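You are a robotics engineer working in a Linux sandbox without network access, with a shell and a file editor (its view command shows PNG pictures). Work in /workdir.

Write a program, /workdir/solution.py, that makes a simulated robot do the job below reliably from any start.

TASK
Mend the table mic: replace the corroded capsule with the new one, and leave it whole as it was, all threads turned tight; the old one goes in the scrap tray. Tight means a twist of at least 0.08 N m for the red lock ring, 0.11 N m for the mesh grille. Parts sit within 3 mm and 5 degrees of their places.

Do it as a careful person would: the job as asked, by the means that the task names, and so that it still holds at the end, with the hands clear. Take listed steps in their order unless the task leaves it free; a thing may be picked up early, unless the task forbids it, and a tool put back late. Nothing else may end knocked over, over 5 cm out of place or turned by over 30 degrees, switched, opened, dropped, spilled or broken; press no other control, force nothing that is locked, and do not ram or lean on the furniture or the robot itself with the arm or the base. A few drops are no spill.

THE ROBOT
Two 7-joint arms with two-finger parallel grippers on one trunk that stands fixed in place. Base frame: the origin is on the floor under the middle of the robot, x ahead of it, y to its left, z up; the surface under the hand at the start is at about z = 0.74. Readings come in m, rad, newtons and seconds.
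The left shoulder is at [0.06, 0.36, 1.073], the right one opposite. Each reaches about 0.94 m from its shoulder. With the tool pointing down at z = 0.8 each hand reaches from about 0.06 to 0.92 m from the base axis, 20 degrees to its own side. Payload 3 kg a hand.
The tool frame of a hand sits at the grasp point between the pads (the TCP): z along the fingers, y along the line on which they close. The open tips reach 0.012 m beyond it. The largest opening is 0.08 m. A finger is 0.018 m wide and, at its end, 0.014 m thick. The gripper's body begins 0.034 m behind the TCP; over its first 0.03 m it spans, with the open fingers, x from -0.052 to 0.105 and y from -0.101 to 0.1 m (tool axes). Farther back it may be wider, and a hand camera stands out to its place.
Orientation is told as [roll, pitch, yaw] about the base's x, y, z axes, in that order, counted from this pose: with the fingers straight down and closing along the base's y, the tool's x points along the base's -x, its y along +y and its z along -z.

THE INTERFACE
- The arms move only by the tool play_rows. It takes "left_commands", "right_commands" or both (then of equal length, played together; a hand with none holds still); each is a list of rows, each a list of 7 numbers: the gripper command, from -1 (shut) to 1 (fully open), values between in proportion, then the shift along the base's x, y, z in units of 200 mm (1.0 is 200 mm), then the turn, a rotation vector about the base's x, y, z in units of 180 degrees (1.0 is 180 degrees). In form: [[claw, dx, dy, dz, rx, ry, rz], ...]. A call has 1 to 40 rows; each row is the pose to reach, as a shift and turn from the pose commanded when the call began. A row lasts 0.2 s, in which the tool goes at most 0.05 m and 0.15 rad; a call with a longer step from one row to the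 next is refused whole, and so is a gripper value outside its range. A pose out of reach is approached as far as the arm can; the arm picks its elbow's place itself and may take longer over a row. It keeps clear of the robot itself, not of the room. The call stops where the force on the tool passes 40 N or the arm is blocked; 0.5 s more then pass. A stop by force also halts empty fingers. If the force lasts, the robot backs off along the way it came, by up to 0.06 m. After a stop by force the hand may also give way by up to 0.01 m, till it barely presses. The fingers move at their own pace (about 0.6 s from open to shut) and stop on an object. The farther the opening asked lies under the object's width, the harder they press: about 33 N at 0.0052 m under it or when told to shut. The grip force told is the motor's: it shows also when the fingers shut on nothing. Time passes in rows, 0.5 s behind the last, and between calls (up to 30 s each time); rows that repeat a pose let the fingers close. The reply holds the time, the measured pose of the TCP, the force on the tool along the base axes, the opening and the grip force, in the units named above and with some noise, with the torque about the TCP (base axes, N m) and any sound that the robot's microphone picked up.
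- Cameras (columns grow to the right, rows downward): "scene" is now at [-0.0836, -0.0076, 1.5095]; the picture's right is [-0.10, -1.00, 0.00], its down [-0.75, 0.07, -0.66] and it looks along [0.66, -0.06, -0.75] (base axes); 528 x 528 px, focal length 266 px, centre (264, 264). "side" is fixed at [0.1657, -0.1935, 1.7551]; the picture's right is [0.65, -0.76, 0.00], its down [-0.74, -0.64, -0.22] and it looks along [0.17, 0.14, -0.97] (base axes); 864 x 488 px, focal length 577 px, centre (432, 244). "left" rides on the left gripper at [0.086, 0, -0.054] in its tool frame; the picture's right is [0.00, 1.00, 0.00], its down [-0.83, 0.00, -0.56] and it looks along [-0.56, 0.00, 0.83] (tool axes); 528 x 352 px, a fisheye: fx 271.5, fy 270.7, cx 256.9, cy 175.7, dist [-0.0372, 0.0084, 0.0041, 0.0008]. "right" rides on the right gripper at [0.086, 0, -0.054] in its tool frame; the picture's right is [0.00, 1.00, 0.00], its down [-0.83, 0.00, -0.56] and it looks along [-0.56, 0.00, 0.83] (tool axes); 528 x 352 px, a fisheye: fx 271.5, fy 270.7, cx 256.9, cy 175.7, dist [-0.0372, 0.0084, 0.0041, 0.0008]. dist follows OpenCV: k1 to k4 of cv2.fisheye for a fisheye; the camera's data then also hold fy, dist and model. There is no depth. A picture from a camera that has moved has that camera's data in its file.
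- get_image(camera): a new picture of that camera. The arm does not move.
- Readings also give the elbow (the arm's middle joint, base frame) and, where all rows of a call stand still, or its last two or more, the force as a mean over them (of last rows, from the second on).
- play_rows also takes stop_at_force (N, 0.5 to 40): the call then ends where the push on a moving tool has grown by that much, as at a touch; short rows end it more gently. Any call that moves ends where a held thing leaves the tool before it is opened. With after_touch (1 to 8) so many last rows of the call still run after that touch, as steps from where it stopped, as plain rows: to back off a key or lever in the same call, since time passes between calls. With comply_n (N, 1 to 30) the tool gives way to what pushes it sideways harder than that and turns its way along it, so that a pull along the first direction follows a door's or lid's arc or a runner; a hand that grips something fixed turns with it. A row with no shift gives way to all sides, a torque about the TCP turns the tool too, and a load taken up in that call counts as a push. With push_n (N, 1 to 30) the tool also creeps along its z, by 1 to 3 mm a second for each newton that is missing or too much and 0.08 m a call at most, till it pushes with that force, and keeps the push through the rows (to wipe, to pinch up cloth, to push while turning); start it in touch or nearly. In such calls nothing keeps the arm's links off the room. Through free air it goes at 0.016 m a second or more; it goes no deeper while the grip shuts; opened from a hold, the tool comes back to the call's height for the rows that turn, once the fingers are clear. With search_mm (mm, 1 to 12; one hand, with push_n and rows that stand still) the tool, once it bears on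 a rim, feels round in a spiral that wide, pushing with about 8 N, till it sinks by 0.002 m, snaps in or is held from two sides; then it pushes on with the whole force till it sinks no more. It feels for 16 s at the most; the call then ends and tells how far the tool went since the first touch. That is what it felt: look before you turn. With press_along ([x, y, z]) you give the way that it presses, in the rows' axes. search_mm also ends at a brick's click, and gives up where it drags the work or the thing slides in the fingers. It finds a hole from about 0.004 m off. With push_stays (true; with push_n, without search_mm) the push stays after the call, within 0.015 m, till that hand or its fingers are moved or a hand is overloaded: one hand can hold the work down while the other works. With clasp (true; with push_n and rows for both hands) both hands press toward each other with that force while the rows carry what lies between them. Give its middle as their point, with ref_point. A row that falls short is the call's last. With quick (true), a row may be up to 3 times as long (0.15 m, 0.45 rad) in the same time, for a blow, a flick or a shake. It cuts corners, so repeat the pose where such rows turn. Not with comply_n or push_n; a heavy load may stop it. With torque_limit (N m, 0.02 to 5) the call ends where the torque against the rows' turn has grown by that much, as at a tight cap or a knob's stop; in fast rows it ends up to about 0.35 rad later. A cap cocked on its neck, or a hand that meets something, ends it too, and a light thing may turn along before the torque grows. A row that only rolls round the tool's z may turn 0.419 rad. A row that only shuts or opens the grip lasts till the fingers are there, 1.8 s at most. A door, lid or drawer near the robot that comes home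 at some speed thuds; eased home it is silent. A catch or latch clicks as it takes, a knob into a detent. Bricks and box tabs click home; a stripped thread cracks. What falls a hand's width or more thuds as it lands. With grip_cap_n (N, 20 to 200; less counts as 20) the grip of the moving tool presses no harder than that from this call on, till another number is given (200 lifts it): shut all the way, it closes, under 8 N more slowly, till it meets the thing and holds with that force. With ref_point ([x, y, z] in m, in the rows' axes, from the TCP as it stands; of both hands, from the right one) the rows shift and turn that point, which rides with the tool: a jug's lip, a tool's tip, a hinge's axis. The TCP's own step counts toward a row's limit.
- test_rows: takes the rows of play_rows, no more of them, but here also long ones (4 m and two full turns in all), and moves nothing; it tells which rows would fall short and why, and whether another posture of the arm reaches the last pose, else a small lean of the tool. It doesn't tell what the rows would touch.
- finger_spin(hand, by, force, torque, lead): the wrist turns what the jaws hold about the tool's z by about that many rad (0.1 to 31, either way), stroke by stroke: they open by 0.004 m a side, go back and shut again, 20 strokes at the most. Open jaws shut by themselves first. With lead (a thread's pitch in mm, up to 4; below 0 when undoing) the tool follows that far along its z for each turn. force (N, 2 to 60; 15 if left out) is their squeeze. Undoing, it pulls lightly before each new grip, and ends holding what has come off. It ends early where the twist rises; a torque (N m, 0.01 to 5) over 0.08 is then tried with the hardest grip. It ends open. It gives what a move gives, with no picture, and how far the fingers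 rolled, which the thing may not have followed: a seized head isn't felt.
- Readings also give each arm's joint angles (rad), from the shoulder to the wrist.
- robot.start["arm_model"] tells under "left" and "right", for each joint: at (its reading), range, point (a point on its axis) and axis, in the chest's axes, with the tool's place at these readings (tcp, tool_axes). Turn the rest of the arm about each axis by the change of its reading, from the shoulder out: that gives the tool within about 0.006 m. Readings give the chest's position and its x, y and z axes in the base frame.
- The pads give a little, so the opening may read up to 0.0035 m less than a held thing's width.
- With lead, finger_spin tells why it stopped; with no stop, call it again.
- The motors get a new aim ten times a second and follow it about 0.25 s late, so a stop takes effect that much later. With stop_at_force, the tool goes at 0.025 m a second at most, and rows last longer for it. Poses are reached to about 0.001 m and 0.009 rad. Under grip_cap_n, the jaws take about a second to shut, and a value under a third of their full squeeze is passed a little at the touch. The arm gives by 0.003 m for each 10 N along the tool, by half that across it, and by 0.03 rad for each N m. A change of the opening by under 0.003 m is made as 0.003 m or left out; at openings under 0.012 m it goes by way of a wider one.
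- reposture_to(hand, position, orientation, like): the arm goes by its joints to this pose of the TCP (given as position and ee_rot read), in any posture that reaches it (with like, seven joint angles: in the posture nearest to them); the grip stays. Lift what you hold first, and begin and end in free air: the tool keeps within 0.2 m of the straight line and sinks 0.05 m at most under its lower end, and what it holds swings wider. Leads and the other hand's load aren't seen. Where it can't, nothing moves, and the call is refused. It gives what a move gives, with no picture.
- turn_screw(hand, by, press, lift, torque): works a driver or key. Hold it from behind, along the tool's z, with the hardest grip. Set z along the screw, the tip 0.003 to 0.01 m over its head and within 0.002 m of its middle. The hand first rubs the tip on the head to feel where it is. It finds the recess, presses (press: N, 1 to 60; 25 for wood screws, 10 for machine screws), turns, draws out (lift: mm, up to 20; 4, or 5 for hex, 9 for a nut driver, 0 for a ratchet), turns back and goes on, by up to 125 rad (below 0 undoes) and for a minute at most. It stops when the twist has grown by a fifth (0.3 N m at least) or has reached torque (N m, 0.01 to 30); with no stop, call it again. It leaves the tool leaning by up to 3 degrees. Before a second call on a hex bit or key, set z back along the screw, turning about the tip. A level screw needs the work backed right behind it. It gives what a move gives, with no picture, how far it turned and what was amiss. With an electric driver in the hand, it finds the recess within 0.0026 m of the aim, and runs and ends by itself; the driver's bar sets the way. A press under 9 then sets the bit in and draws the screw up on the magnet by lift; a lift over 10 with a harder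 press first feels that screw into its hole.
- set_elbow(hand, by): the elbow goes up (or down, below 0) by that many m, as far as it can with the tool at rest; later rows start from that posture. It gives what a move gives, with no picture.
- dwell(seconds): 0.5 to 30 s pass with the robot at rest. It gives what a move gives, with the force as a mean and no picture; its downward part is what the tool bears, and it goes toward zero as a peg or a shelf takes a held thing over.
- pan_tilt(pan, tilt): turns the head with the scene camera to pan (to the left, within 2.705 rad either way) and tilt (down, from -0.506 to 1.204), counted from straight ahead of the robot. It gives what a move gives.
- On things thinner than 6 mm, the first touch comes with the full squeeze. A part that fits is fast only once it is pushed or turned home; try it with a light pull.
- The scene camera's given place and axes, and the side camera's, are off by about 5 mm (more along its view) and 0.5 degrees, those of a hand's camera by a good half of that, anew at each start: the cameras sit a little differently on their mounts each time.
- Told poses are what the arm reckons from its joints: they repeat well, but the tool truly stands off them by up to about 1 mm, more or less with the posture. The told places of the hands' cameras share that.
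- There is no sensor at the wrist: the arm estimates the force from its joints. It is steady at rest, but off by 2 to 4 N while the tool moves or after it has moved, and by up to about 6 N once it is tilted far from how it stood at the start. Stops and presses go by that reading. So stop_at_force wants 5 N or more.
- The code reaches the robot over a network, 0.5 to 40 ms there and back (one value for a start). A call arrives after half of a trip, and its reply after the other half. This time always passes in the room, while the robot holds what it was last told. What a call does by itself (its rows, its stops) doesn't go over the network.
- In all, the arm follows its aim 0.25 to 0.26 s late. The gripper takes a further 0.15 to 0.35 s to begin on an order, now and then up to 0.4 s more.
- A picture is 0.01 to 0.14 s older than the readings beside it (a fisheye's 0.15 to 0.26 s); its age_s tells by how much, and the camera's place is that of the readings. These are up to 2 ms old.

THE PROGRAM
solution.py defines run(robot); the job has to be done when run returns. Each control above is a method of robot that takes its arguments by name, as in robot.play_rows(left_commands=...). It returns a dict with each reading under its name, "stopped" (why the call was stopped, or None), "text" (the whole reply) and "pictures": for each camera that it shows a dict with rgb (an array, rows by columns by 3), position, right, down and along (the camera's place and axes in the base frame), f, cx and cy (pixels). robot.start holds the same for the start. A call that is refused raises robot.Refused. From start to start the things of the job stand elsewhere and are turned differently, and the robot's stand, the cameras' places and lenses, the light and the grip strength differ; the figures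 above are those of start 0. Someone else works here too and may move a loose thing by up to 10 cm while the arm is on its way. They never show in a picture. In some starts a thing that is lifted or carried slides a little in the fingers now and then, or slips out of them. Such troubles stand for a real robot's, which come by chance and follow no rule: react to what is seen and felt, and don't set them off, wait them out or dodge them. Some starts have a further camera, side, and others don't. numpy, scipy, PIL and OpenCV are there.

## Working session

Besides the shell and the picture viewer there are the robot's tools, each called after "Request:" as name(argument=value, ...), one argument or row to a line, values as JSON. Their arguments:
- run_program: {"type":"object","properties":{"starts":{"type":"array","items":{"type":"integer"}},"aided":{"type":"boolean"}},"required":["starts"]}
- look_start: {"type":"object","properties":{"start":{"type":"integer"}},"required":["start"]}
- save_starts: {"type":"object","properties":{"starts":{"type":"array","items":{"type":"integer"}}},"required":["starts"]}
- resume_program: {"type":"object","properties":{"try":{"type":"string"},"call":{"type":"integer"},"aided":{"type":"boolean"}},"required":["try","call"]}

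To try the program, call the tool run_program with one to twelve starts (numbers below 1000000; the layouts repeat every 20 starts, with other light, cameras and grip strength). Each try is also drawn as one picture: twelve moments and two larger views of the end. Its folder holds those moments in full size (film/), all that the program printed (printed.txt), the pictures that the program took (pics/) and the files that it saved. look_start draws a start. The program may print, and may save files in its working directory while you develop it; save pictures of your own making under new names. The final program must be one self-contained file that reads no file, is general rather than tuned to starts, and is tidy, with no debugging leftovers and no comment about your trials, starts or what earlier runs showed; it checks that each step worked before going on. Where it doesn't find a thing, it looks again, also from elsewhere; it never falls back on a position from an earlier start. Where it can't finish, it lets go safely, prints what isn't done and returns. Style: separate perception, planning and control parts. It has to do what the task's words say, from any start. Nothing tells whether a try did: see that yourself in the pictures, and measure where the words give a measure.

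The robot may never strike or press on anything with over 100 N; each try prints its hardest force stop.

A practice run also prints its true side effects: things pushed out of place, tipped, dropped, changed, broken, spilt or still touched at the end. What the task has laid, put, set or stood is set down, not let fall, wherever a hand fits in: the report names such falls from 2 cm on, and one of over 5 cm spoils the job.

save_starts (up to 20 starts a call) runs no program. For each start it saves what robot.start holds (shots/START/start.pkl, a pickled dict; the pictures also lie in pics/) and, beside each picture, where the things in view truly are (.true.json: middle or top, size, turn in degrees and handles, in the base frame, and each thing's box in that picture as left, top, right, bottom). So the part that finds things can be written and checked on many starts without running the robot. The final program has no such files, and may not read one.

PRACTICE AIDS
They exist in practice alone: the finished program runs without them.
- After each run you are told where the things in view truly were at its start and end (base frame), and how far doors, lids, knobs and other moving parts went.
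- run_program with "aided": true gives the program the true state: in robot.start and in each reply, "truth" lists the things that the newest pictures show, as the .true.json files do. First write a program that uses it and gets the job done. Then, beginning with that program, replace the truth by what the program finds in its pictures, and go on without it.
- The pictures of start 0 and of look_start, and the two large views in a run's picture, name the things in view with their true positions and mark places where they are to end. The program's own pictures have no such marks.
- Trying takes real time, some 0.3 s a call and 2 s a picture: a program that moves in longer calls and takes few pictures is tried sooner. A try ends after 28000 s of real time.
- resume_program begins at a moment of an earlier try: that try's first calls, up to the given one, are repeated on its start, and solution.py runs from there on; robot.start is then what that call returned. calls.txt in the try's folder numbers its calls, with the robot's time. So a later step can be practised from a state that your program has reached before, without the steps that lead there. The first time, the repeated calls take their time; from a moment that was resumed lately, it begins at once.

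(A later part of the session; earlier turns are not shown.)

```bash
cd /workdir; ls; ls dev | head -80; wc -l src/*; tail -60 runs/042_start2009/log.txt | cut -c1-220
```

```text
build.py
dev
pics
runs
shots
solution.py
src
src_bak1
src_bak2
src_bak3
src_bak4
src_bak5
src_bak6
start0
cal_100_left.npy
cal_100_right.npy
cal_101_left.npy
cal_101_right.npy
cal_103_left.npy
cal_103_right.npy
cal_107_left.npy
cal_107_right.npy
cal_114_left.npy
cal_114_right.npy
cam2.npy
cand.py
cov.py
cov_after.txt
cov_before.txt
dl.py
ds.py
e1.py
e10.py
e11.py
e2.py
e3.py
e4.py
e5.py
e6.py
e7.py
e8.py
e9.py
ed.py
final_v1.py
fit0.py
fit1.py
fm.py
inh.py
inject.py
l2.sh
l3.sh
lay.py
lg.sh
mate.py
mont.py
onm.py
p11.py
p12.py
p13.py
p14.py
p15.py
p16.py
p17.py
p18.py
p19.py
p20.py
p21.py
p22.py
p23.py
p24.py
pl.py
prof.py
res1.py
res2.py
res3.py
res4.py
res5.py
sheet.py
t1.py
t2.py
t3.py
t4.py
t5.py
t6.py
t7.py
t8.py
tq.sh
v.sh
xlib.py
   133 src/a_base.py
   342 src/b_shapes.py
   192 src/c_percept.py
   299 src/c_qfind.py
   295 src/c_rplan.py
    22 src/collect1.py
   207 src/d_control.py
   657 src/e_job.py
    90 src/z_dev.py
  2237 total
#175 296.9 r 1 [0.6162, -0.2022, 0.7633] [59.7, 0.2, -0.1] F [2.14, 0.53, 1.25] Tz 0.14 w 0.0354 g 43.1   
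#176 299.1 r 8 [0.6163, -0.2023, 0.8894] [59.7, 0.2, 0.0] F [2.2, 0.7, -0.2] Tz 0.09 w 0.0354 g 43.4   
#178 300.8 r 8 [0.6095, -0.0705, 0.8902] [84.9, 0.3, -0.1] F [0.6, 0.2, 0.7] Tz 0.13 w 0.0 g 30.1  ['heard: thud', 'stopped in row 4 (right hand): the held thing left the tool; the commanded pose is now the measured one'
!!!!! the new capsule slipped out of the fingers
#179 301.9 r 1 [0.6094, -0.0701, 0.8903] [84.9, 0.3, -0.1] F [1.05, 0.83, 0.49] Tz 0.06 w 0.015 g 0.1   
#181 303.2 r 4 [0.6093, -0.0708, 0.9452] [84.9, 0.2, -0.1] F [2.2, 0.9, -1.6] Tz 0.05 w 0.015 g 0.1   
#183 307.2 r 17 [0.4203, -0.5095, 1.0929] [0.1, 0.1, 0.1] F [1.51, 1.64, 1.12] Tz 0.11 w 0.015 g 0.1   
#184 308.7 r 1 [0.4203, -0.5095, 1.093] [0.1, 0.1, 0.1] F [1.96, 2.43, 2.14] Tz 0.1 w 0.08 g 0.1   
===== search ['new capsule']
#186 313.0 l 19 [0.4328, -0.0463, 0.9083] [0.0, -19.9, 0.0] F [0.47, -0.09, 0.05] Tz -0.15 w 0.0797 g 0.0   
#187 pic x031 left 
      T new capsule [0.71, -0.043, 0.751] yaw 64.0 tilt 98
nest [(2.0, [0.0, 0.0, 1.0])]
grille [(1.6, [0.0, 0.0, 1.0])]
ring [(2.4, [-0.0, -0.0, 1.0]), (2.3, [0.0, 0.0, 1.0])]
mic 0.551 0.718 [ 0. -0. -0.]
fallen on mic new capsule 0.723 [-0.713  2.109 -2.328] 60.076
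#188 test_rows every row is in reach cpu 2.0
#189 319.6 l 20 [0.4936, -0.0158, 0.9081] [-125.8, -19.8, 0.0] F [-1.08, -0.61, -0.09] Tz -0.02 w 0.0797 g 0.1   
#190 pic x032 left 
nest [(2.2, [0.0, 0.0, 1.0]), (2.2, [0.0, 0.0, 1.0])]
mic 0.533 0.741 [-0. -0. -0.]
fallen on mic new capsule 0.269 [-0.292  0.82  -2.805] 58.297
#191 test_rows every row is in reach cpu 1.1
#192 323.7 l 12 [0.4536, -0.0125, 0.9085] [-63.0, -20.2, 0.0] F [0.33, -0.2, 0.89] Tz -0.08 w 0.0797 g 0.1   
#193 pic x033 left 
nest [(2.0, [0.0, 0.0, 1.0]), (2.0, [0.0, 0.0, 1.0])]
grille [(2.1, [0.0, 0.0, 1.0]), (2.1, [0.0, 0.0, 1.0])]
mic 0.546 0.766 [ 0. -0. -0.]
fallen on mic new capsule 0.254 [ 0.911  0.366 -1.047] 48.369
#194 test_rows every row is in reach cpu 2.0
#195 329.0 l 14 [0.5999, -0.068, 0.9595] [0.1, 19.9, -0.1] F [-1.6, -1.12, 1.07] Tz -0.1 w 0.0797 g 0.1   
#196 pic x034 left 
nest [(2.4, [0.0, 0.0, 1.0]), (2.4, [0.0, 0.0, 1.0])]
grille [(1.6, [0.0, 0.0, 1.0]), (1.6, [0.0, 0.0, 1.0]), (1.6, [0.0, 0.0, 1.0])]
new capsule [(1.7, [0.9, -0.5, -0.1]), (1.7, [0.9, -0.5, -0.1]), (1.1, [0.9, -0.3, -0.1])]
#197 test_rows every row is in reach cpu 1.0
#198 332.2 l 8 [0.6966, -0.0434, 0.8878] [-0.1, 6.7, 0.2] F [0.07, -0.78, 0.4] Tz -0.09 w 0.0797 g 0.0   
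#199 pic x035 left 
nest [(2.2, [0.0, 0.0, 1.0]), (2.2, [0.0, 0.0, 1.0])]
grille [(1.4, [0.0, 0.0, 1.0]), (1.4, [0.0, 0.0, 1.0]), (1.4, [0.0, 0.0, 1.0])]
new capsule [(2.2, [0.9, -0.4, -0.1]), (2.1, [0.9, -0.4, -0.1]), (2.2, [0.9, -0.4, -0.1])]
new capsule [(2.1, [0.9, -0.4, -0.1]), (2.2, [0.9, -0.4, -0.1])]
===== put_on ['new capsule']
#200 test_rows every row is in reach cpu 1.8
#201 338.7 l 21 [0.421, 0.5111, 1.0928] [0.3, 0.0, -0.1] F [-0.85, 0.13, 0.67] Tz -0.05 w 0.0797 g 0.1   
#202 340.7 l 0 [0.4199, 0.5101, 1.0932] [0.1, -0.2, 0.0] F [0.5, -0.7, -0.2] Tz 0.01 w 0.0797 g 0.1 {'hand': 'left', 'position': [0.4201, 0.5101, 1.0931], 'orientation': [0.0, 0.0, 0.0], 'like': [-0.4, -0.5, 0.0, 2.5, 0.
!!!!! no pose for the next step is within reach
===== put_on ['new capsule']
!!!!! no pose for the next step is within reach
===== put_on ['new capsule']
!!!!! no pose for the next step is within reach
===== put_on ['new capsule']
!!!!! no pose for the next step is within reach
===== put_on ['new capsule']
!!!!! no pose for the next step is within reach
===== put_on ['new capsule']
!!!!! no pose for the next step is within reach
===== put_on ['new capsule']
!!!!! no pose for the next step is within reach
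```

```bash
cd /workdir; cat src/c_rplan.py
```

```text
# ======================================================================================
# Planning
# ======================================================================================

Plan = namedtuple("Plan", ["arm", "poses", "opening"], defaults=[Hand.WIDEST])

HOVER = 55 * MM  # how far the hand stands back from a thing while it looks at it
LEEWAY = 15 * MM  # how much wider than a thing the fingers open


def strain(arm, pose):
    """How awkward a pose is for an arm: about 0 when it is easy, 1 at the end of its reach."""
    upper_arm, forearm_length, wrist_offset, hand_length = 0.327, 0.393, 0.088, 0.207
    x, _, z = pose.axes.T
    flange = pose.position - hand_length * z - arm.shoulder
    wrist = flange - wrist_offset * level(heading_of(flange))
    span = np.linalg.norm(wrist)
    dip = np.arccos(np.clip((span ** 2 + forearm_length ** 2 - upper_arm ** 2) / (2 * span * forearm_length), 0, 1))
    along, below = wrist / span, unit(wrist * wrist[2] / span ** 2 - UP)
    forearm = np.cos(dip - 0.1) * along + np.sin(dip - 0.1) * below
    bend = z @ (np.cos(dip - 0.1) * below - np.sin(dip - 0.1) * along)
    back = unit(z * (forearm @ z) - forearm)
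    span = np.linalg.norm(flange + wrist_offset * back)
    roll = np.arctan2(np.cross(x, back) @ z, x @ back)
    roll += TURN * np.round((pose.yaw - heading_of(flange) - roll) / TURN)
    to_limit = min(roll - arm.roll_range[0], arm.roll_range[1] - roll)
    across = max(-arm.sign * pose.position[1], -arm.sign * (flange + arm.shoulder)[1])
    to_other_arm = apart(flange + arm.shoulder, arm.shoulder * [1, -1, 1])
    return max(abs(span - 0.46) / 0.25, (0.6 - bend) / 0.42, 1.1 - to_limit, (across - 0.2) / 0.08,
               (0.3 - to_other_arm) / 0.07)


def yaws(arm, position, step, through=0.0):
    """Evenly spaced yaws that the wrist allows at a position."""
    low, high = arm.yaw_range(position, 0.1)
    return through + step * np.arange(np.ceil((low - through) / step), (high - through) / step)


def backed_off(pose, distance=HOVER):
    return pose.shifted(-distance * pose.axes[:, 2])


def grip_pose(body, yaw, pitch=0.0):
    """The pose that grips a part and leaves its lower end free."""
    axes = Pose(body.base, yaw, pitch).axes
    if abs(axes[:, 1] @ body.axis) > 0.7:
        return Pose(body.middle, yaw, pitch)
    if body.is_upside_down:
        return Pose(body.point(max(0.46 * body.shape.height, 9 * MM) - Hand.extent(axes, body.axis)), yaw, pitch)
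    return Pose(body.point(PARTS[body.name].free + Hand.extent(axes, -body.axis)), yaw, pitch)


def span_between_pads(body, pose):
    across = abs(pose.axes[:, 1] @ body.axis)
    return across * body.shape.height + np.sqrt(max(1 - across ** 2, 0)) * 2 * body.shape.radius


def grips_deep_enough(body, pose):
    """Whether the fingertips reach below the top of a standing part or the axis of a lying one."""
    brink = body.middle[2] + body.stands * body.shape.height / 2
    return pose.position[2] - Hand.extent(pose.axes, -UP) < brink - 4 * MM


def gripped(body, pose):
    """How a part lies in the tool frame once the pads have centred it, and its width there."""
    held = body.in_tool(pose)
    by_its_ends = abs(held.axis[1]) > 0.7
    axis = unit(held.axis * ([0, 1, 0] if by_its_ends else [1, 0, 1]))
    width = 2 * body.shape.radius - 1 * MM if body.is_upside_down else PARTS[body.name].width
    width = body.shape.height if by_its_ends else width
    return Body(body.name, held.middle * [1, 0, 1] - axis * body.shape.height / 2, axis), width


class Obstacles:
    """All that a hand has to keep clear of."""

    MARGINS = np.array([1.5, 2, 1.5, 2, 7, 10]) * MM
    GROUND_MARGINS = np.array([0.5, 2, 0.5, 2, 4, 10]) * MM
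    TRUNK_FRONT = 0.05

    def __init__(self, bench, bodies, hands=()):
        self.bench = bench
        self.things = np.vstack([body.cloud() for body in bodies] + [bench.tray_cloud(), np.zeros(3)])
        self.hands = np.vstack([hand.cloud() for hand in hands] + [np.zeros(3)])

    def ground_clearance(self, corners):
        return ((corners[..., 2] - self.bench.ground(corners, 8 * MM)).min(1) - self.GROUND_MARGINS).min()

    def clearance(self, pose, opening, held=None):
        """The least room left round a hand and its load; negative if there is too little."""
        hand = Hand(pose, opening)
        corners = hand.corners()
        if self.ground_clearance(corners) < 0:
            return -1.0
        gaps = [(hand.distances(self.things) - self.MARGINS).min(), hand.distances(self.hands).min() - 20 * MM,
                self.bench.before_leaflet(corners).min() - 10 * MM, corners[..., 0].min() - self.TRUNK_FRONT]
        if held:
            gaps.append(held.in_base(pose).distance(self.things).min() - 2 * MM)
        return min(gaps)

    def allow(self, poses, opening, held=None, room=0.0):
        path = poses[:1] + between(poses, 0.025, 0.2)
        return all(self.clearance(pose, opening, held) >= room for pose in path[::-1])


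class Planner:
    """Proposes plans, best first: the poses of a step, from the one at which it begins."""

    def __init__(self, bench, arms):
        self.bench, self.arms = bench, arms
        self.missed_grasps = []

    def safe_height(self, pose, held):
        """The height of the TCP at which hand and load pass over everything."""
        lowest = Hand(pose, Hand.WIDEST).corners()[..., 2].min()
        if held:
            lowest = min(lowest, held.in_base(pose).lowest)
        return pose.position[2] - lowest + self.bench.top() + 22 * MM

    def from_above(self, pose, held=None):
        return [pose.at_height(max(pose.position[2], self.safe_height(pose, held))), pose]

    def passages(self, start, goal, held):
        """Ways from one pose to another: up, across and down; leaning on the way, or upright."""
        upright = [Pose(pose.position, pose.yaw) for pose in (start, goal)]
        for stops in ([start, goal], [start, *upright, goal]):
            height = max(self.safe_height(pose, held) for pose in [start, *between(stops, 1, 0.2)])
            yield [pose.at_height(max(height, pose.position[2])) for pose in stops] + [goal]

    def routes(self, arm, goal):
        """An arm's ways to a goal that keep clear of the other hand."""
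        if arm.aim.is_near(goal, 15 * MM, 15 * DEG):
            return [[goal]]
        obstacles = Obstacles(self.bench, [], [other.hand for other in self.arms if other is not arm])
        room = min(0, obstacles.clearance(self.from_above(arm.aim, arm.held)[0], Hand.WIDEST) - 1 * MM)
        return (route for route in self.passages(arm.aim, goal, arm.held)
                if obstacles.allow(route[:-1], Hand.WIDEST, room=room))

    def escapes(self, arm):
        """Poses high over the table to which an arm may rise, straight up or aslant."""
        obstacles = Obstacles(self.bench, self.bench.bodies())
        for room, ahead, outward in itertools.product((0.2, 0.15, 0.1), (0, 0.12), (0, 0.12)):
            high = arm.aim.at_height(self.safe_height(arm.aim, arm.held) + room).shifted([ahead, arm.sign * outward, 0])
            if not (ahead or outward) or obstacles.allow([arm.aim, high], arm.opening, arm.held):
                yield high

    def looks(self, arms, target, distance, yaw, pitch):
        """Poses for a picture of a place, as near to the wanted yaw and pitch as may be."""
        obstacles, rated = Obstacles(self.bench, self.bench.bodies()), []
        for arm, less in itertools.product(arms, np.arange(0, 1.01, 1 / 3)):
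            for choice in yaws(arm, target, 20 * DEG, yaw):
                pose = Hand.looking_at(target, distance, choice, pitch * (1 - less))
                pose = self.from_above(pose)[0]
                effort = strain(arm, pose)
                if effort < 0.97:
                    rated.append((effort ** 4 + less + 2 * abs(choice - yaw), Plan(arm, [pose])))
        return (plan for plan in cheapest(rated) if obstacles.allow(plan.poses, plan.opening))

    def grasps(self, arms, body, turns, pitches, most_effort):
        """Grasps of a loose part at some pitches and, if it lies, at some turns from its heading."""
        obstacles, rated = Obstacles(self.bench, self.bench.bodies(but=body.name)), []
        for arm, pitch in itertools.product(arms, pitches):
            choices = yaws(arm, body.middle, 15 * DEG) if body.stands else np.concatenate(
                [yaws(arm, body.middle, TURN, heading_of(body.axis) + turn) for turn in turns])
            for yaw in choices:
                pose = grip_pose(body, yaw, pitch)
                hand = Hand(pose, span_between_pads(body, pose) + LEEWAY)
                pose = pose.shifted(UP * max(1.3 * MM - obstacles.ground_clearance(hand.corners()), 0))
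                effort = max(strain(arm, stop) for stop in (*self.from_above(pose), backed_off(pose)))
                if effort < most_effort and grips_deep_enough(body, pose):
                    skew = 0 if body.stands else abs(np.sin(2 * (yaw - heading_of(body.axis))))
                    away = 0 if arm.aim.is_near(backed_off(pose), 15 * MM, 4 * DEG) else 0.25
                    missed = sum(pose.is_near(miss, 15 * MM, 10 * DEG) for miss in self.missed_grasps)
                    cost = effort ** 4 + 1.5 * abs(pitch - pitches[0]) + skew + away + 0.05 * abs(yaw - arm.aim.yaw)
                    cost += missed + 5 * (hand.opening > Hand.WIDEST) + 0.6 * arms.index(arm)
                    rated.append((cost, (arm, pose)))
        for leeway, room in ((LEEWAY, 4 * MM), (0.6 * LEEWAY, 0)):
            for arm, pose in cheapest(rated):
                opening = min(span_between_pads(body, pose) + leeway, Hand.WIDEST)
                if obstacles.allow([*self.from_above(backed_off(pose)), pose], opening, room=room) \
                        and obstacles.allow(self.from_above(pose), opening, room=room):
                    yield Plan(arm, [backed_off(pose), pose], opening)

    def grasps_to_carry(self, arms, body):
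        turns = (np.arange(4)[:, None] * 90 + [0, -14, 14, -28, 28]).ravel() * DEG
        return self.grasps(arms, body, turns, np.array([0, 12, -12, 24, -22, 34, -29, 44, 54]) * DEG, 1.35)

    def grasps_to_mount(self, arms, body):
        """Grasps from which the part can be put on the mic without being set down in between."""
        pitches = [0] if body.is_upside_down else [0, 12, -12, 24] if body.stands else [34, 28, 22, 16]
        for plan in self.grasps(arms, body, [0.0], np.array(pitches) * DEG, 0.97):
            if body.is_upside_down or next(self.mountings(plan.arm, *gripped(body, plan.poses[-1])), None):
                yield plan

    def lies_well(self, arms, body):
        """Whether a part could be picked up for mounting from here, even after rolling a little."""
        rolled = [body.moved(np.zeros(3), UP * turn) for turn in (0, -0.3, 0.3)]
        return all(next(self.grasps_to_mount(arms, place), None) for place in rolled)

    def liftings(self, arm, body):
        """Grasps along the axis of a part that is cocked on the mic."""
        tilt, rated = angle_between(body.axis, UP), []
        for sign in (1, -1):
            for yaw in yaws(arm, body.middle, TURN, heading_of(sign * body.axis)):
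                pose = grip_pose(body, yaw, sign * tilt)
                opening = 2 * body.shape.radius + 1.5 * LEEWAY
                rated.append((strain(arm, pose), Plan(arm, [backed_off(pose), pose], opening)))
        obstacles = Obstacles(self.bench, self.bench.bodies())
        return (plan for plan in cheapest(rated) if obstacles.allow(plan.poses, plan.opening))

    def offerings(self, arm):
        """Poses in which a hand holds a part out to the other one."""
        for x, spin in itertools.product((0.46, 0.5), (-45, 45)):
            place = np.array([x, 0.0, self.bench.top() + 0.13])
            axes = rotation([0, spin * DEG, 0]) @ Pose(place, 0, 0, -arm.sign * 90 * DEG).axes
            yield Plan(arm, [Pose.of(place, axes, 0)])

    def takings(self, arm, giver):
        """Ways to take a part from the far end, with the fingers across those that hold it."""
        body, (x, y, z), rated = giver.load, giver.pose.axes.T, []
        place = body.point(PARTS[body.name].free + Hand.TIP + 2 * MM)
        for side in (1, -1):
            pose = Pose.of(place, np.array([side * y, side * x, -z]).T, 0)
            rated.append((abs(pose.yaw), Plan(arm, [backed_off(pose, 0.12), pose], 2 * body.shape.radius + LEEWAY)))
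        return cheapest(rated)

    def mountings(self, arm, held, width):
        """Ways to lower a held part onto the mic."""
        bench, rated = self.bench, []
        seat = bench.seated(held.name).base
        for yaw in yaws(arm, seat, 15 * DEG):
            poses = [carrying(held, base, yaw) for base in (bench.hover_place(), seat)]
            effort = max(strain(arm, pose) for pose in poses)
            tilt = angle_between(poses[0].axes[:, 2], -UP)
            if effort < 0.95 and (tilt < 0.5 or arm.sign * poses[0].axes[1, 2] < -0.3):
                rated.append((effort ** 4 + 0.3 * abs(yaw + arm.sign * min(tilt * 1.4, 1.5)), poses))
        obstacles = Obstacles(bench, [bench.stack()[0]] + [b for b in bench.loose.values() if b.name != held.name])
        for hover, home in cheapest(rated):
            if obstacles.allow([hover, home, backed_off(home)], width + LEEWAY, room=-1.5 * MM):
                yield Plan(arm, [hover, home, backed_off(home)])

    def watchings(self, arm, plan):
        """Poses from which an arm sees the other one's mounting from the side."""
        bench, rated = self.bench, []
        hands = [Hand(pose, plan.arm.hand.opening) for pose in plan.poses]
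        target = bench.hover_place() - UP * 25 * MM
        marks = bench.hover_place() + np.array([(0, 0, -12), *[15 * level(a) for a in range(6)]]) * MM
        for yaw, pitch, distance in itertools.product(yaws(arm, target, 15 * DEG), (-42, -32, -20, -5),
                                                      (0.18, 0.21, 0.24, 0.27, 0.3)):
            if arm.sign * np.sin(yaw) < -0.3:
                pose = Hand.looking_at(target, distance, yaw, pitch * DEG)
                hidden = hands[0].hides(marks, pose.to_base(Hand.CAMERA)).mean()
                effort, across = strain(arm, pose), abs(np.sin(yaw - plan.poses[0].yaw))
                if effort < 0.95 and across > 0.4:
                    rated.append((effort ** 4 + hidden + 5 * distance / across + pitch / 200, pose))
        obstacles = Obstacles(bench, bench.bodies(), hands)
        return (Plan(arm, [pose]) for pose in cheapest(rated)
                if obstacles.allow(self.from_above(pose), Hand.WIDEST, room=2 * MM))

    def settings_down(self, arm, spots, suits=lambda body: True):
        """Ways to set a held part down, as it was picked up, at one of some (cost, place) pairs."""
        bench, held, rated = self.bench, arm.held, []
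        for cost, spot in spots:
            for yaw in yaws(arm, spot, 30 * DEG, bench.board.heading):
                pose = Pose(spot, yaw, *arm.held_lean)
                body = held.in_base(pose)
                pose = pose.shifted((spot - body.middle) * [1, 1, 0] + UP * (bench.ground(spot) - body.lowest))
                effort = max(strain(arm, pose), strain(arm, backed_off(pose)))
                if effort < 0.95:
                    rated.append((cost + 4 * effort ** 4 + 0.1 * abs(yaw - arm.aim.yaw), pose))
        obstacles = Obstacles(bench, bench.bodies())
        for (leeway, room), pose in itertools.product(((LEEWAY, 5 * MM), (0.6 * LEEWAY, 0)), cheapest(rated)):
            poses, opening = self.from_above(pose.shifted(UP * 2 * MM), held), arm.held_width + leeway
            if obstacles.allow(poses, opening, held, room) and suits(held.in_base(pose)) \
                    and obstacles.allow([poses[1], backed_off(pose)], opening):
                yield Plan(arm, [poses[0], pose, backed_off(pose)], opening)

    def free_spots(self, name, to_clear=None):
        """Places on the board, each with a cost for being in the way, above all of a place to be cleared."""
        bench = self.bench
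        spots = bench.board.grid(0.025, 0.045)
        cost = 2 * apart(spots, bench.mic) + 1.5 * ramp(bench.board.local(spots)[:, 0], 0.07, 0.16)
        cost += (4 if name == "grille" else 1.5) * ramp(bench.board.local(spots)[:, 0], 0.02, -0.11)
        cost += 10 * ramp(bench.tray.margin(spots), -0.05, -0.03)
        if to_clear is not None:
            cost += 30 * ramp(apart(spots, to_clear), 0.21, 0.15)
        if name != "new capsule":
            cost += 3 * ramp(bench.mic[1] - spots[:, 1], -0.08, 0.02)
        things = [(body.name, body.middle) for body in [bench.stack()[0], *bench.loose.values()]]
        for other, place in things + [("tray", bench.tray.centre)]:
            room = 0.15 if {name, other} & {"mic", "grille", "new capsule"} else 0.085
            cost += (room / (apart(spots, place) + 1e-3)) ** 4
        return [(cost[i], spots[i]) for i in np.argsort(cost)[:80]]
```

```bash
cd /workdir; cat src/a_base.py src/b_shapes.py
```

```text
"""Mend the table mic: swap its corroded capsule for the new one and close it up again."""
import contextlib
import itertools
import re
from collections import namedtuple

import cv2
import numpy as np
from scipy.spatial.transform import Rotation

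# ======================================================================================
# Geometry
# ======================================================================================

MM = 0.001
DEG = np.pi / 180
TURN = 2 * np.pi
UP = np.array([0.0, 0.0, 1.0])
FINGERS_DOWN = np.diag([-1.0, 1.0, -1.0])


class Setback(Exception):
    """A step did not work out; it may be tried again."""


class NoWay(Setback):
    """None of the plans for a step is within reach."""


class Lost(Setback):
    """A part is not where it was last known to be."""

    def __init__(self, body, message):
        super().__init__(message)
        self.body = body


def unit(v):
    return v / np.maximum(np.linalg.norm(v, axis=-1, keepdims=True), 1e-12)


def rotation(vector):
    return Rotation.from_rotvec(vector).as_matrix()


def level(heading):
    return np.array([np.cos(heading), np.sin(heading), 0.0])


def heading_of(v):
    return np.arctan2(v[1], v[0])


def angle_between(a, b):
    return np.arctan2(np.linalg.norm(np.cross(a, b)), a @ b)


def swing(a, b):
    """The shortest rotation that takes direction a to direction b."""
    return rotation(unit(np.cross(a, b)) * angle_between(a, b))


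def apart(p, q):
    """Distance in the horizontal plane."""
    return np.linalg.norm((np.asarray(p) - q)[..., :2], axis=-1)


def cheapest(rated):
    """The items of (cost, item) pairs, from the cheapest on."""
    return [item for _, item in sorted(rated, key=lambda pair: pair[0])]


class Pose:
    """A hand's pose: the TCP, an unwrapped yaw, and a lean in the yawed frame.

    The hand camera faces the way of the yaw; a positive pitch lifts the camera's side.
    """

    def __init__(self, position, yaw, pitch=0.0, roll=0.0):
        self.position = np.array(position, float)
        self.angles = np.array([yaw, pitch, roll], float)
        self.yaw = yaw
        self.axes = rotation(UP * yaw) @ rotation([roll, pitch, 0.0]) @ FINGERS_DOWN

    @staticmethod
    def of(position, axes, near_yaw):
        turned = axes @ FINGERS_DOWN
        _, _, z, w = Rotation.from_matrix(turned).as_quat()
        yaw = 2 * np.arctan2(z, w)
        yaw += TURN * np.round((near_yaw - yaw) / TURN)
        roll, pitch, _ = Rotation.from_matrix(rotation(-UP * yaw) @ turned).as_rotvec()
        return Pose(position, yaw, pitch, roll)

    def shifted(self, by):
        return Pose(self.position + by, *self.angles)

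    def at_height(self, z):
        return self.shifted(UP * (z - self.position[2]))

    def yawed(self, yaw):
        return Pose(self.position, yaw, *self.angles[1:])

    def toward(self, other, share):
        return Pose(self.position + share * (other.position - self.position),
                    *(self.angles + share * (other.angles - self.angles)))

    def is_near(self, other, distance, angle):
        return (np.linalg.norm(other.position - self.position) < distance
                and np.abs(other.angles - self.angles).max() < angle)

    def to_base(self, points):
        return self.position + points @ self.axes.T

    def to_tool(self, points):
        return (points - self.position) @ self.axes


def between(poses, step, turn):
    """Poses that lead from the first through the others, no farther apart than a step and a turn."""
    path = []
    for start, end in zip(poses, poses[1:]):
        count = int(np.ceil(max(np.linalg.norm(end.position - start.position) / step,
                                np.linalg.norm(end.angles - start.angles) / turn, 1e-6)))
        path += [start.toward(end, (i + 1) / count) for i in range(count)]
    return path


def carrying(held, base, yaw):
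    """The pose in which a part, given in the tool frame, stands upright with its bottom at base."""
    roll, pitch, _ = Rotation.from_matrix(swing(FINGERS_DOWN @ held.axis, UP)).as_rotvec()
    return Pose(base - Pose(base, yaw, pitch, roll).axes @ held.base, yaw, pitch, roll)


# ======================================================================================
# The things and the hand
# ======================================================================================

class Shape:
    """A solid of revolution.

    Its section runs from the axis out along the bottom, up, and back to the axis. Each
    corner is (radius, height, whether it shows as an edge, colour from there on), in mm.
    """

    CELL = 0.1 * MM

    def __init__(self, *corners):
        self.section = np.array([c[:2] for c in corners]) * MM
        self.creases = [c[2] for c in corners]
        self.colours = [c[3] for c in corners]
        self.radius, self.height = self.section.max(0)
        run = np.diff(self.section, axis=0)
        self.lengths = np.linalg.norm(run, axis=1)
        self.normals = unit(run[:, ::-1] * [1, -1])
        cells = np.round(self.section / self.CELL).astype(np.int32) + [0, 1]
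        filled = cv2.fillPoly(np.zeros(cells.max(0)[::-1] + 2, np.uint8), [cells], 1)
        self.filled = cv2.erode(filled, np.ones((5, 5))) > 0
        circles = [a + (b - a) * share for a, b, length in zip(self.section, self.section[1:], self.lengths)
                   for share in np.arange(0, 1, 9 * MM / length)]
        self.cloud = np.array([r * level(angle) + UP * h for r, h in circles
                               for angle in np.arange(0, TURN, TURN / max(8, min(24, int(r / MM))))])

    def holds(self, radius, height):
        row = np.clip(np.round(height / self.CELL).astype(int) + 1, 0, self.filled.shape[0] - 1)
        return self.filled[row, np.minimum(np.round(radius / self.CELL).astype(int), self.filled.shape[1] - 1)]


def capsule_shape(colour):
    return Shape((0, 0, 0, "dark"), (6.1, 0, 1, "dark"), (6.1, 9.3, 0, colour), (11.3, 9.3, 1, colour),
                 (11.3, 12.5, 1, colour), (8.3, 12.5, 0, colour), (8.3, 35, 1, None), (0, 35, 0, None))


SHAPES = {
    "mic": Shape((0, 0, 0, None), (55, 0, 1, "dark"), (55, 7.5, 0, "dark"), (19.2, 13, 0, None), (21.9, 35, 0, None),
                 (21.9, 71.7, 1, "gold"), (21.9, 76.1, 1, None), (21.9, 84.8, 1, None), (18.5, 84.8, 0, "gold"),
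                 (18.5, 93.7, 1, "gold"), (11.5, 93.7, 0, "gold"), (11.5, 103.5, 1, "gold"), (7.5, 103.5, 1, None),
                 (7.5, 93, 0, None), (0, 93, 0, None)),
    "grille": Shape((0, 56, 0, None), (19, 56, 0, None), (19, 0, 0, None), (22, 0, 1, None), (22, 13, 1, None),
                    (21.5, 13.1, 0, "grey"), (21.5, 56.3, 1, "grey"), (22.2, 57.5, 0, "grey"), (22.2, 58.4, 0, "grey"),
                    (19, 62.6, 0, "grey"), (14, 65.8, 0, "grey"), (7, 67.9, 0, "grey"), (0, 68.5, 0, None)),
    "foam": Shape((0, 21, 0, None), (9, 21, 0, None), (9, 0, 1, "gold"), (16.5, 0, 1, "gold"),
                  (16.5, 25.6, 0, "gold"), (13.1, 30.2, 0, "gold"), (0, 30.2, 0, None)),
    "ring": Shape((8.7, 10, 0, None), (12, 10, 0, None), (12, 0, 1, "red"), (16.3, 0, 1, "red"),
                  (16.3, 13.3, 1, "red"), (8.7, 13.3, 1, None), (8.7, 10, 0, None)),
    "new capsule": capsule_shape("gold"),
    "old capsule": capsule_shape("olive"),
    "nest": Shape((7, 0, 0, None), (16.5, 0, 1, "wood"), (16.5, 10, 1, "wood"), (7, 10, 1, None), (7, 0, 0, None)),
}

Part = namedtuple("Part", [
    "colour",  # what it is looked for by
    "seat",  # the height of its bottom over the mic's foot when it is home
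    "play",  # how much higher it rests before it is screwed or pressed home
    "entry",  # the height of its bottom at which the close fit begins
    "free",  # the fingers stay above this height of it
    "width",  # where it is held
    "slope",  # of its axis when it lies on its side
    "squash",  # for a soft part, how far it is squeezed; the fingers shut all the way on the others
])
PARTS = {
    "grille": Part("grey", 84.7 * MM, 3 * MM, 94 * MM, 36 * MM, 43 * MM, 0, None),
    "foam": Part("gold", 109.3 * MM, 0, 129 * MM, 8 * MM, 32.5 * MM, 0, 2.5 * MM),
    "ring": Part("red", 96 * MM, 3 * MM, 119 * MM, 2 * MM, 31.5 * MM, 0, None),
    "old capsule": Part("olive", 94.1 * MM, 1.3 * MM, 103.4 * MM, 14.5 * MM, 16.4 * MM, -7.6 * DEG, None),
    "new capsule": Part("gold", 94.1 * MM, 1.3 * MM, 103.4 * MM, 14.5 * MM, 16.4 * MM, -7.6 * DEG, None),
}
CLEAR_MATCH = {"grille": 0.17, "foam": 0.4, "ring": 0.28, "old capsule": 0.2, "new capsule": 0.16, "nest": 0.3}
THREADED, THREAD_TURNS, THREAD_PITCH = ("grille", "ring"), 3, 1 * MM
ASSEMBLY = ["new capsule", "ring", "foam", "grille"]


def sticks(name, rise):
    """Whether a part that rests so far over its seat has not slid down as far as it should."""
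    return rise > PARTS[name].play + 2.5 * MM


class Body:
    """A thing in its place: the middle of its bottom and the direction of its axis."""

    def __init__(self, name, base, axis=UP):
        self.name, self.shape = name, SHAPES[name]
        self.base, self.axis = np.array(base, float), unit(np.array(axis, float))

    @property
    def middle(self):
        return self.point(self.shape.height / 2)

    @property
    def stands(self):
        return abs(self.axis[2]) > 0.5

    @property
    def is_upside_down(self):
        return self.axis[2] < -0.5

    @property
    def lowest(self):
        radius, height = self.shape.section.T
        return self.base[2] + (height * self.axis[2] - radius * np.hypot(*self.axis[:2])).min()

    def point(self, height):
        return self.base + self.axis * height

    def rests_like(self, other):
        """Whether this is in about the same place as another and the same way up."""
        return apart(self.middle, other.middle) < 20 * MM and abs(self.axis[2] - other.axis[2]) < 0.5

    def moved(self, shift, turn=(0, 0, 0)):
        axis = rotation(turn) @ self.axis
        return Body(self.name, self.middle + shift - axis * self.shape.height / 2, axis)

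    def in_tool(self, pose):
        return Body(self.name, pose.to_tool(self.base), self.axis @ pose.axes)

    def in_base(self, pose):
        return Body(self.name, pose.to_base(self.base), pose.axes @ self.axis)

    def cloud(self):
        return self.base + self.shape.cloud @ swing(UP, self.axis + 1e-9).T

    def distance(self, points):
        """From the points to the cylinder that encloses this body."""
        radius, height = self.polar(points)
        half = self.shape.height / 2
        return np.hypot(np.maximum(radius - self.shape.radius, 0), np.maximum(np.abs(height - half) - half, 0))

    def polar(self, points):
        offset = points - self.base
        height = offset @ self.axis
        return np.sqrt(np.maximum((offset * offset).sum(-1) - height ** 2, 0)), height

    def hides(self, points, eye):
        """Which of the points lie behind this body, seen from the eye."""
        rays = unit(eye - points)
        span = np.hypot(self.shape.radius, self.shape.height / 2)
        nearest = ((self.middle - points) * rays).sum(1)
        hidden = np.linalg.norm(points + rays * nearest[:, None] - self.middle, axis=1) < span
        hidden &= nearest > -span
        steps = np.maximum(nearest[hidden] - span, 1.5 * MM)[:, None] + np.arange(0, 2 * span, 1.2 * MM)
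        march = points[hidden, None] + rays[hidden, None] * steps[..., None]
        hidden[hidden] = self.shape.holds(*self.polar(march)).any(1)
        return hidden

    def _frame(self, eye):
        offset = eye - self.base
        front = unit(offset - self.axis * (offset @ self.axis) + 1e-9 * np.array([1.0, 2.0, 3.0]))
        return front, np.cross(self.axis, front), offset @ front, offset @ self.axis

    def outline(self, eye, spacing):
        """Points and tangents on the creases and the silhouette, seen from the eye."""
        shape, (front, side, eye_out, eye_up) = self.shape, self._frame(eye)
        points, tangents = [], []

        def facing(segment, angle):
            (r, h), (nr, nh) = shape.section[segment], shape.normals[segment]
            return nr * (eye_out * np.cos(angle) - r) + nh * (eye_up - h) > 0

        for i, ((r, h), (nr, nh)) in enumerate(zip(shape.section, shape.normals)):
            if i and r:
                angle = np.linspace(0, TURN, int(max(12, TURN * r / spacing)), endpoint=False)
                before, after = facing(i - 1, angle), facing(i, angle)
                angle = angle[before | after if shape.creases[i] else before != after][:, None]
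                points.append(self.point(h) + r * (np.cos(angle) * front + np.sin(angle) * side))
                tangents.append(np.cos(angle) * side - np.sin(angle) * front)
            cosine = (r - nh * (eye_up - h) / nr) / eye_out if nr > 0.1 else 2
            count = int(shape.lengths[i] / spacing + 0.5)
            if abs(cosine) < 1 and count:
                run = shape.section[i + 1] - shape.section[i]
                along = shape.section[i] + run * (np.arange(count)[:, None] + 0.5) / count
                for sine in np.sqrt(1 - cosine ** 2) * np.array([1, -1]):
                    frame = np.array([cosine * front + sine * side, self.axis])
                    points.append(self.base + along @ frame)
                    tangents.append(np.tile(unit(run @ frame), (count, 1)))
        return np.vstack(points), np.vstack(tangents)

    def skin(self, eye, spacing):
        """Points on the coloured faces that are turned to the eye, and their colours."""
        shape, (front, side, _, _) = self.shape, self._frame(eye)
        points, colours = [], []
        for i, colour in enumerate(shape.colours[:-1]):
            count = int(shape.lengths[i] / spacing + 0.7) if colour else 0
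            for share in (np.arange(count) + 0.5) / max(count, 1):
                r, h = shape.section[i] + share * (shape.section[i + 1] - shape.section[i])
                angle = np.linspace(0, TURN, int(TURN * r / spacing) + 1, endpoint=False)[:, None]
                out = np.cos(angle) * front + np.sin(angle) * side
                ring = self.point(h) + r * out
                normal = shape.normals[i, 0] * out + shape.normals[i, 1] * self.axis
                points.append(ring[(unit(eye - ring) * normal).sum(1) > 0.3])
                colours += [colour] * len(points[-1])
        return np.vstack(points), np.array(colours)


class Hand:
    """A gripper in its place, as boxes in the tool frame."""

    CAMERA = np.array([86.0, 0.0, -54.0]) * MM
    GAZE = unit(np.array([-0.56, 0.0, 0.83]))
    TIP, HALF_FINGER, WIDEST = 12 * MM, 9 * MM, 80 * MM
    BODY = np.array([[(-52, -101, -66), (105, 101, -34)], [(-56, -56, -280), (56, 56, -66)]]) * MM
    CORNERS = np.array(list(itertools.product((0, 1), repeat=3)))

    def __init__(self, pose, opening):
        self.pose, self.opening = pose, opening

    def fingers(self):
        half = self.opening / 2 / MM
        boxes = [[(-9, half, -12), (9, half + 14, 12)], [(-9, half + 4, -36), (9, half + 26, -8)]]
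        return np.array(boxes + [np.sort(np.array(box) * [1, -1, 1], axis=0) for box in boxes]) * MM

    def boxes(self):
        return np.concatenate([self.fingers(), self.BODY])

    def corners(self):
        """The corners of each box, in the base frame."""
        boxes = self.boxes()
        return self.pose.to_base(boxes[:, :1] + self.CORNERS * (boxes[:, 1:] - boxes[:, :1]))

    def cloud(self):
        points = []
        for low, high in self.boxes():
            ticks = [np.linspace(a, b, int((b - a) / 0.025) + 2) for a, b in zip(low, high)]
            points.append(np.stack(np.meshgrid(*ticks), -1).reshape(-1, 3))
        return self.pose.to_base(np.vstack(points))

    def distances(self, points):
        """From each box to the nearest of the points."""
        local, boxes = self.pose.to_tool(points), self.boxes()
        gaps = np.maximum(np.maximum(boxes[:, :1] - local, local - boxes[:, 1:]), 0)
        return np.sqrt((gaps * gaps).sum(-1).min(-1))

    @staticmethod
    def extent(axes, direction):
        """How far the fingertips reach from the TCP in a direction."""
        return Hand.TIP * max(axes[:, 2] @ direction, 0) + Hand.HALF_FINGER * abs(axes[:, 0] @ direction)

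    @staticmethod
    def looking_at(target, distance, yaw, pitch):
        """The pose in which the camera has the target in the middle of its picture."""
        return Pose(target - Pose(target, yaw, pitch).axes @ (Hand.CAMERA + Hand.GAZE * distance), yaw, pitch)

    def hides(self, points, eye):
        """Which of the points lie behind the fingers or the palm, seen from the eye."""
        start, end = self.pose.to_tool(points), self.pose.to_tool(eye)
        run = end - start + 1e-12
        hidden = np.zeros(len(points), bool)
        palm = np.array([(-38, -104, -130), (40, 104, -33)]) * MM
        for low, high in [*self.fingers(), palm]:
            a, b = (low - 1.5 * MM - start) / run, (high + 1.5 * MM - start) / run
            enter, leave = np.minimum(a, b).max(1), np.maximum(a, b).min(1)
            hidden |= (enter < leave) & (leave > 0) & (enter < 1)
        return hidden


class Slab:
    """A level rectangle: its middle, the heading of its short sides, and its half sizes."""

    def __init__(self, centre, heading, half):
        self.centre, self.heading, self.half = np.array(centre, float), heading, np.array(half)
        self.axes = rotation(UP * heading)[:, :2]

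    def local(self, points):
        return (points - self.centre) @ self.axes

    def margin(self, points):
        """How far inside the edge points are; negative outside."""
        return (self.half - np.abs(self.local(points))).min(-1)

    def grid(self, step, margin):
        x, y = (np.linspace(-h, h, int(2 * h / step) + 1) for h in self.half - margin)
        return self.centre + np.array(list(itertools.product(x, y))) @ self.axes.T


class Bench:
    """What is known of the table top."""

    BOARD_THICKNESS = 9 * MM
    TRAY_HALF, TRAY_RIM, TRAY_FLOOR = np.array([40, 50]) * MM, 22 * MM, 4 * MM

    def __init__(self, board):
        self.board, self.tray, self.mic = board, None, None
        self.mounted = ["old capsule", "ring", "foam", "grille"]
        self.loose = {}

    def ground(self, points, doubt=0.0):
        """The height of what things at these points rest on; within the doubt, the higher one."""
        height = self.board.centre[2] - self.BOARD_THICKNESS * (self.board.margin(points) < -doubt)
        if self.tray:
            height = height + self.TRAY_FLOOR * (self.tray.margin(points) > -doubt)
        if self.mic is not None:
            height = height + np.interp(apart(points, self.mic) - doubt / 4, *SHAPES["mic"].section[3:1:-1].T, right=0)
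        return height

    def before_leaflet(self, points):
        """How far points are before, over or beside the slanted leaflet that stands behind the board."""
        height, local = points[..., 2] - self.board.centre[2], self.board.local(points)
        ahead = self.board.half[0] + 0.035 + 0.5 * height - local[..., 0]
        return np.max([0.9 * ahead, height - 0.27, np.abs(local[..., 1]) - 0.22], axis=0)

    def is_in_tray(self, name):
        return name in self.loose and self.tray.margin(self.loose[name].middle) > 8 * MM

    def takes(self, name):
        """Whether the next place on the mic is this part's."""
        if not self.mounted:
            return name.endswith("capsule")
        return [name] == ASSEMBLY[len(self.mounted):][:1]

    def seated(self, name, raised=0.0):
        return Body(name, self.mic + UP * (PARTS[name].seat + raised))

    def stack(self, mic=None):
        """The mic and what shows of the parts on it."""
        mic = self.mic if mic is None else mic
        names = ["grille"] if "grille" in self.mounted else self.mounted
        return [Body("mic", mic)] + [Body(name, mic + UP * PARTS[name].seat) for name in names]

    def top(self):
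        """The height of the mic with what is on it."""
        return max(body.point(body.shape.height)[2] for body in self.stack(self.board.centre))

    def hover_place(self):
        """Where the bottom of a part waits over the mic."""
        return np.r_[self.mic[:2], self.top() + 12 * MM]

    def tray_cloud(self):
        points = self.tray.grid(3 * MM, 0) if self.tray else np.zeros((0, 3))
        if self.tray:
            points = points[self.tray.margin(points) < 7 * MM][::2]
            points[:, 2] = self.board.centre[2] + self.TRAY_RIM
        return points

    def bodies(self, but=None):
        return ([] if self.mic is None else self.stack()) + [b for b in self.loose.values() if b.name != but]
```

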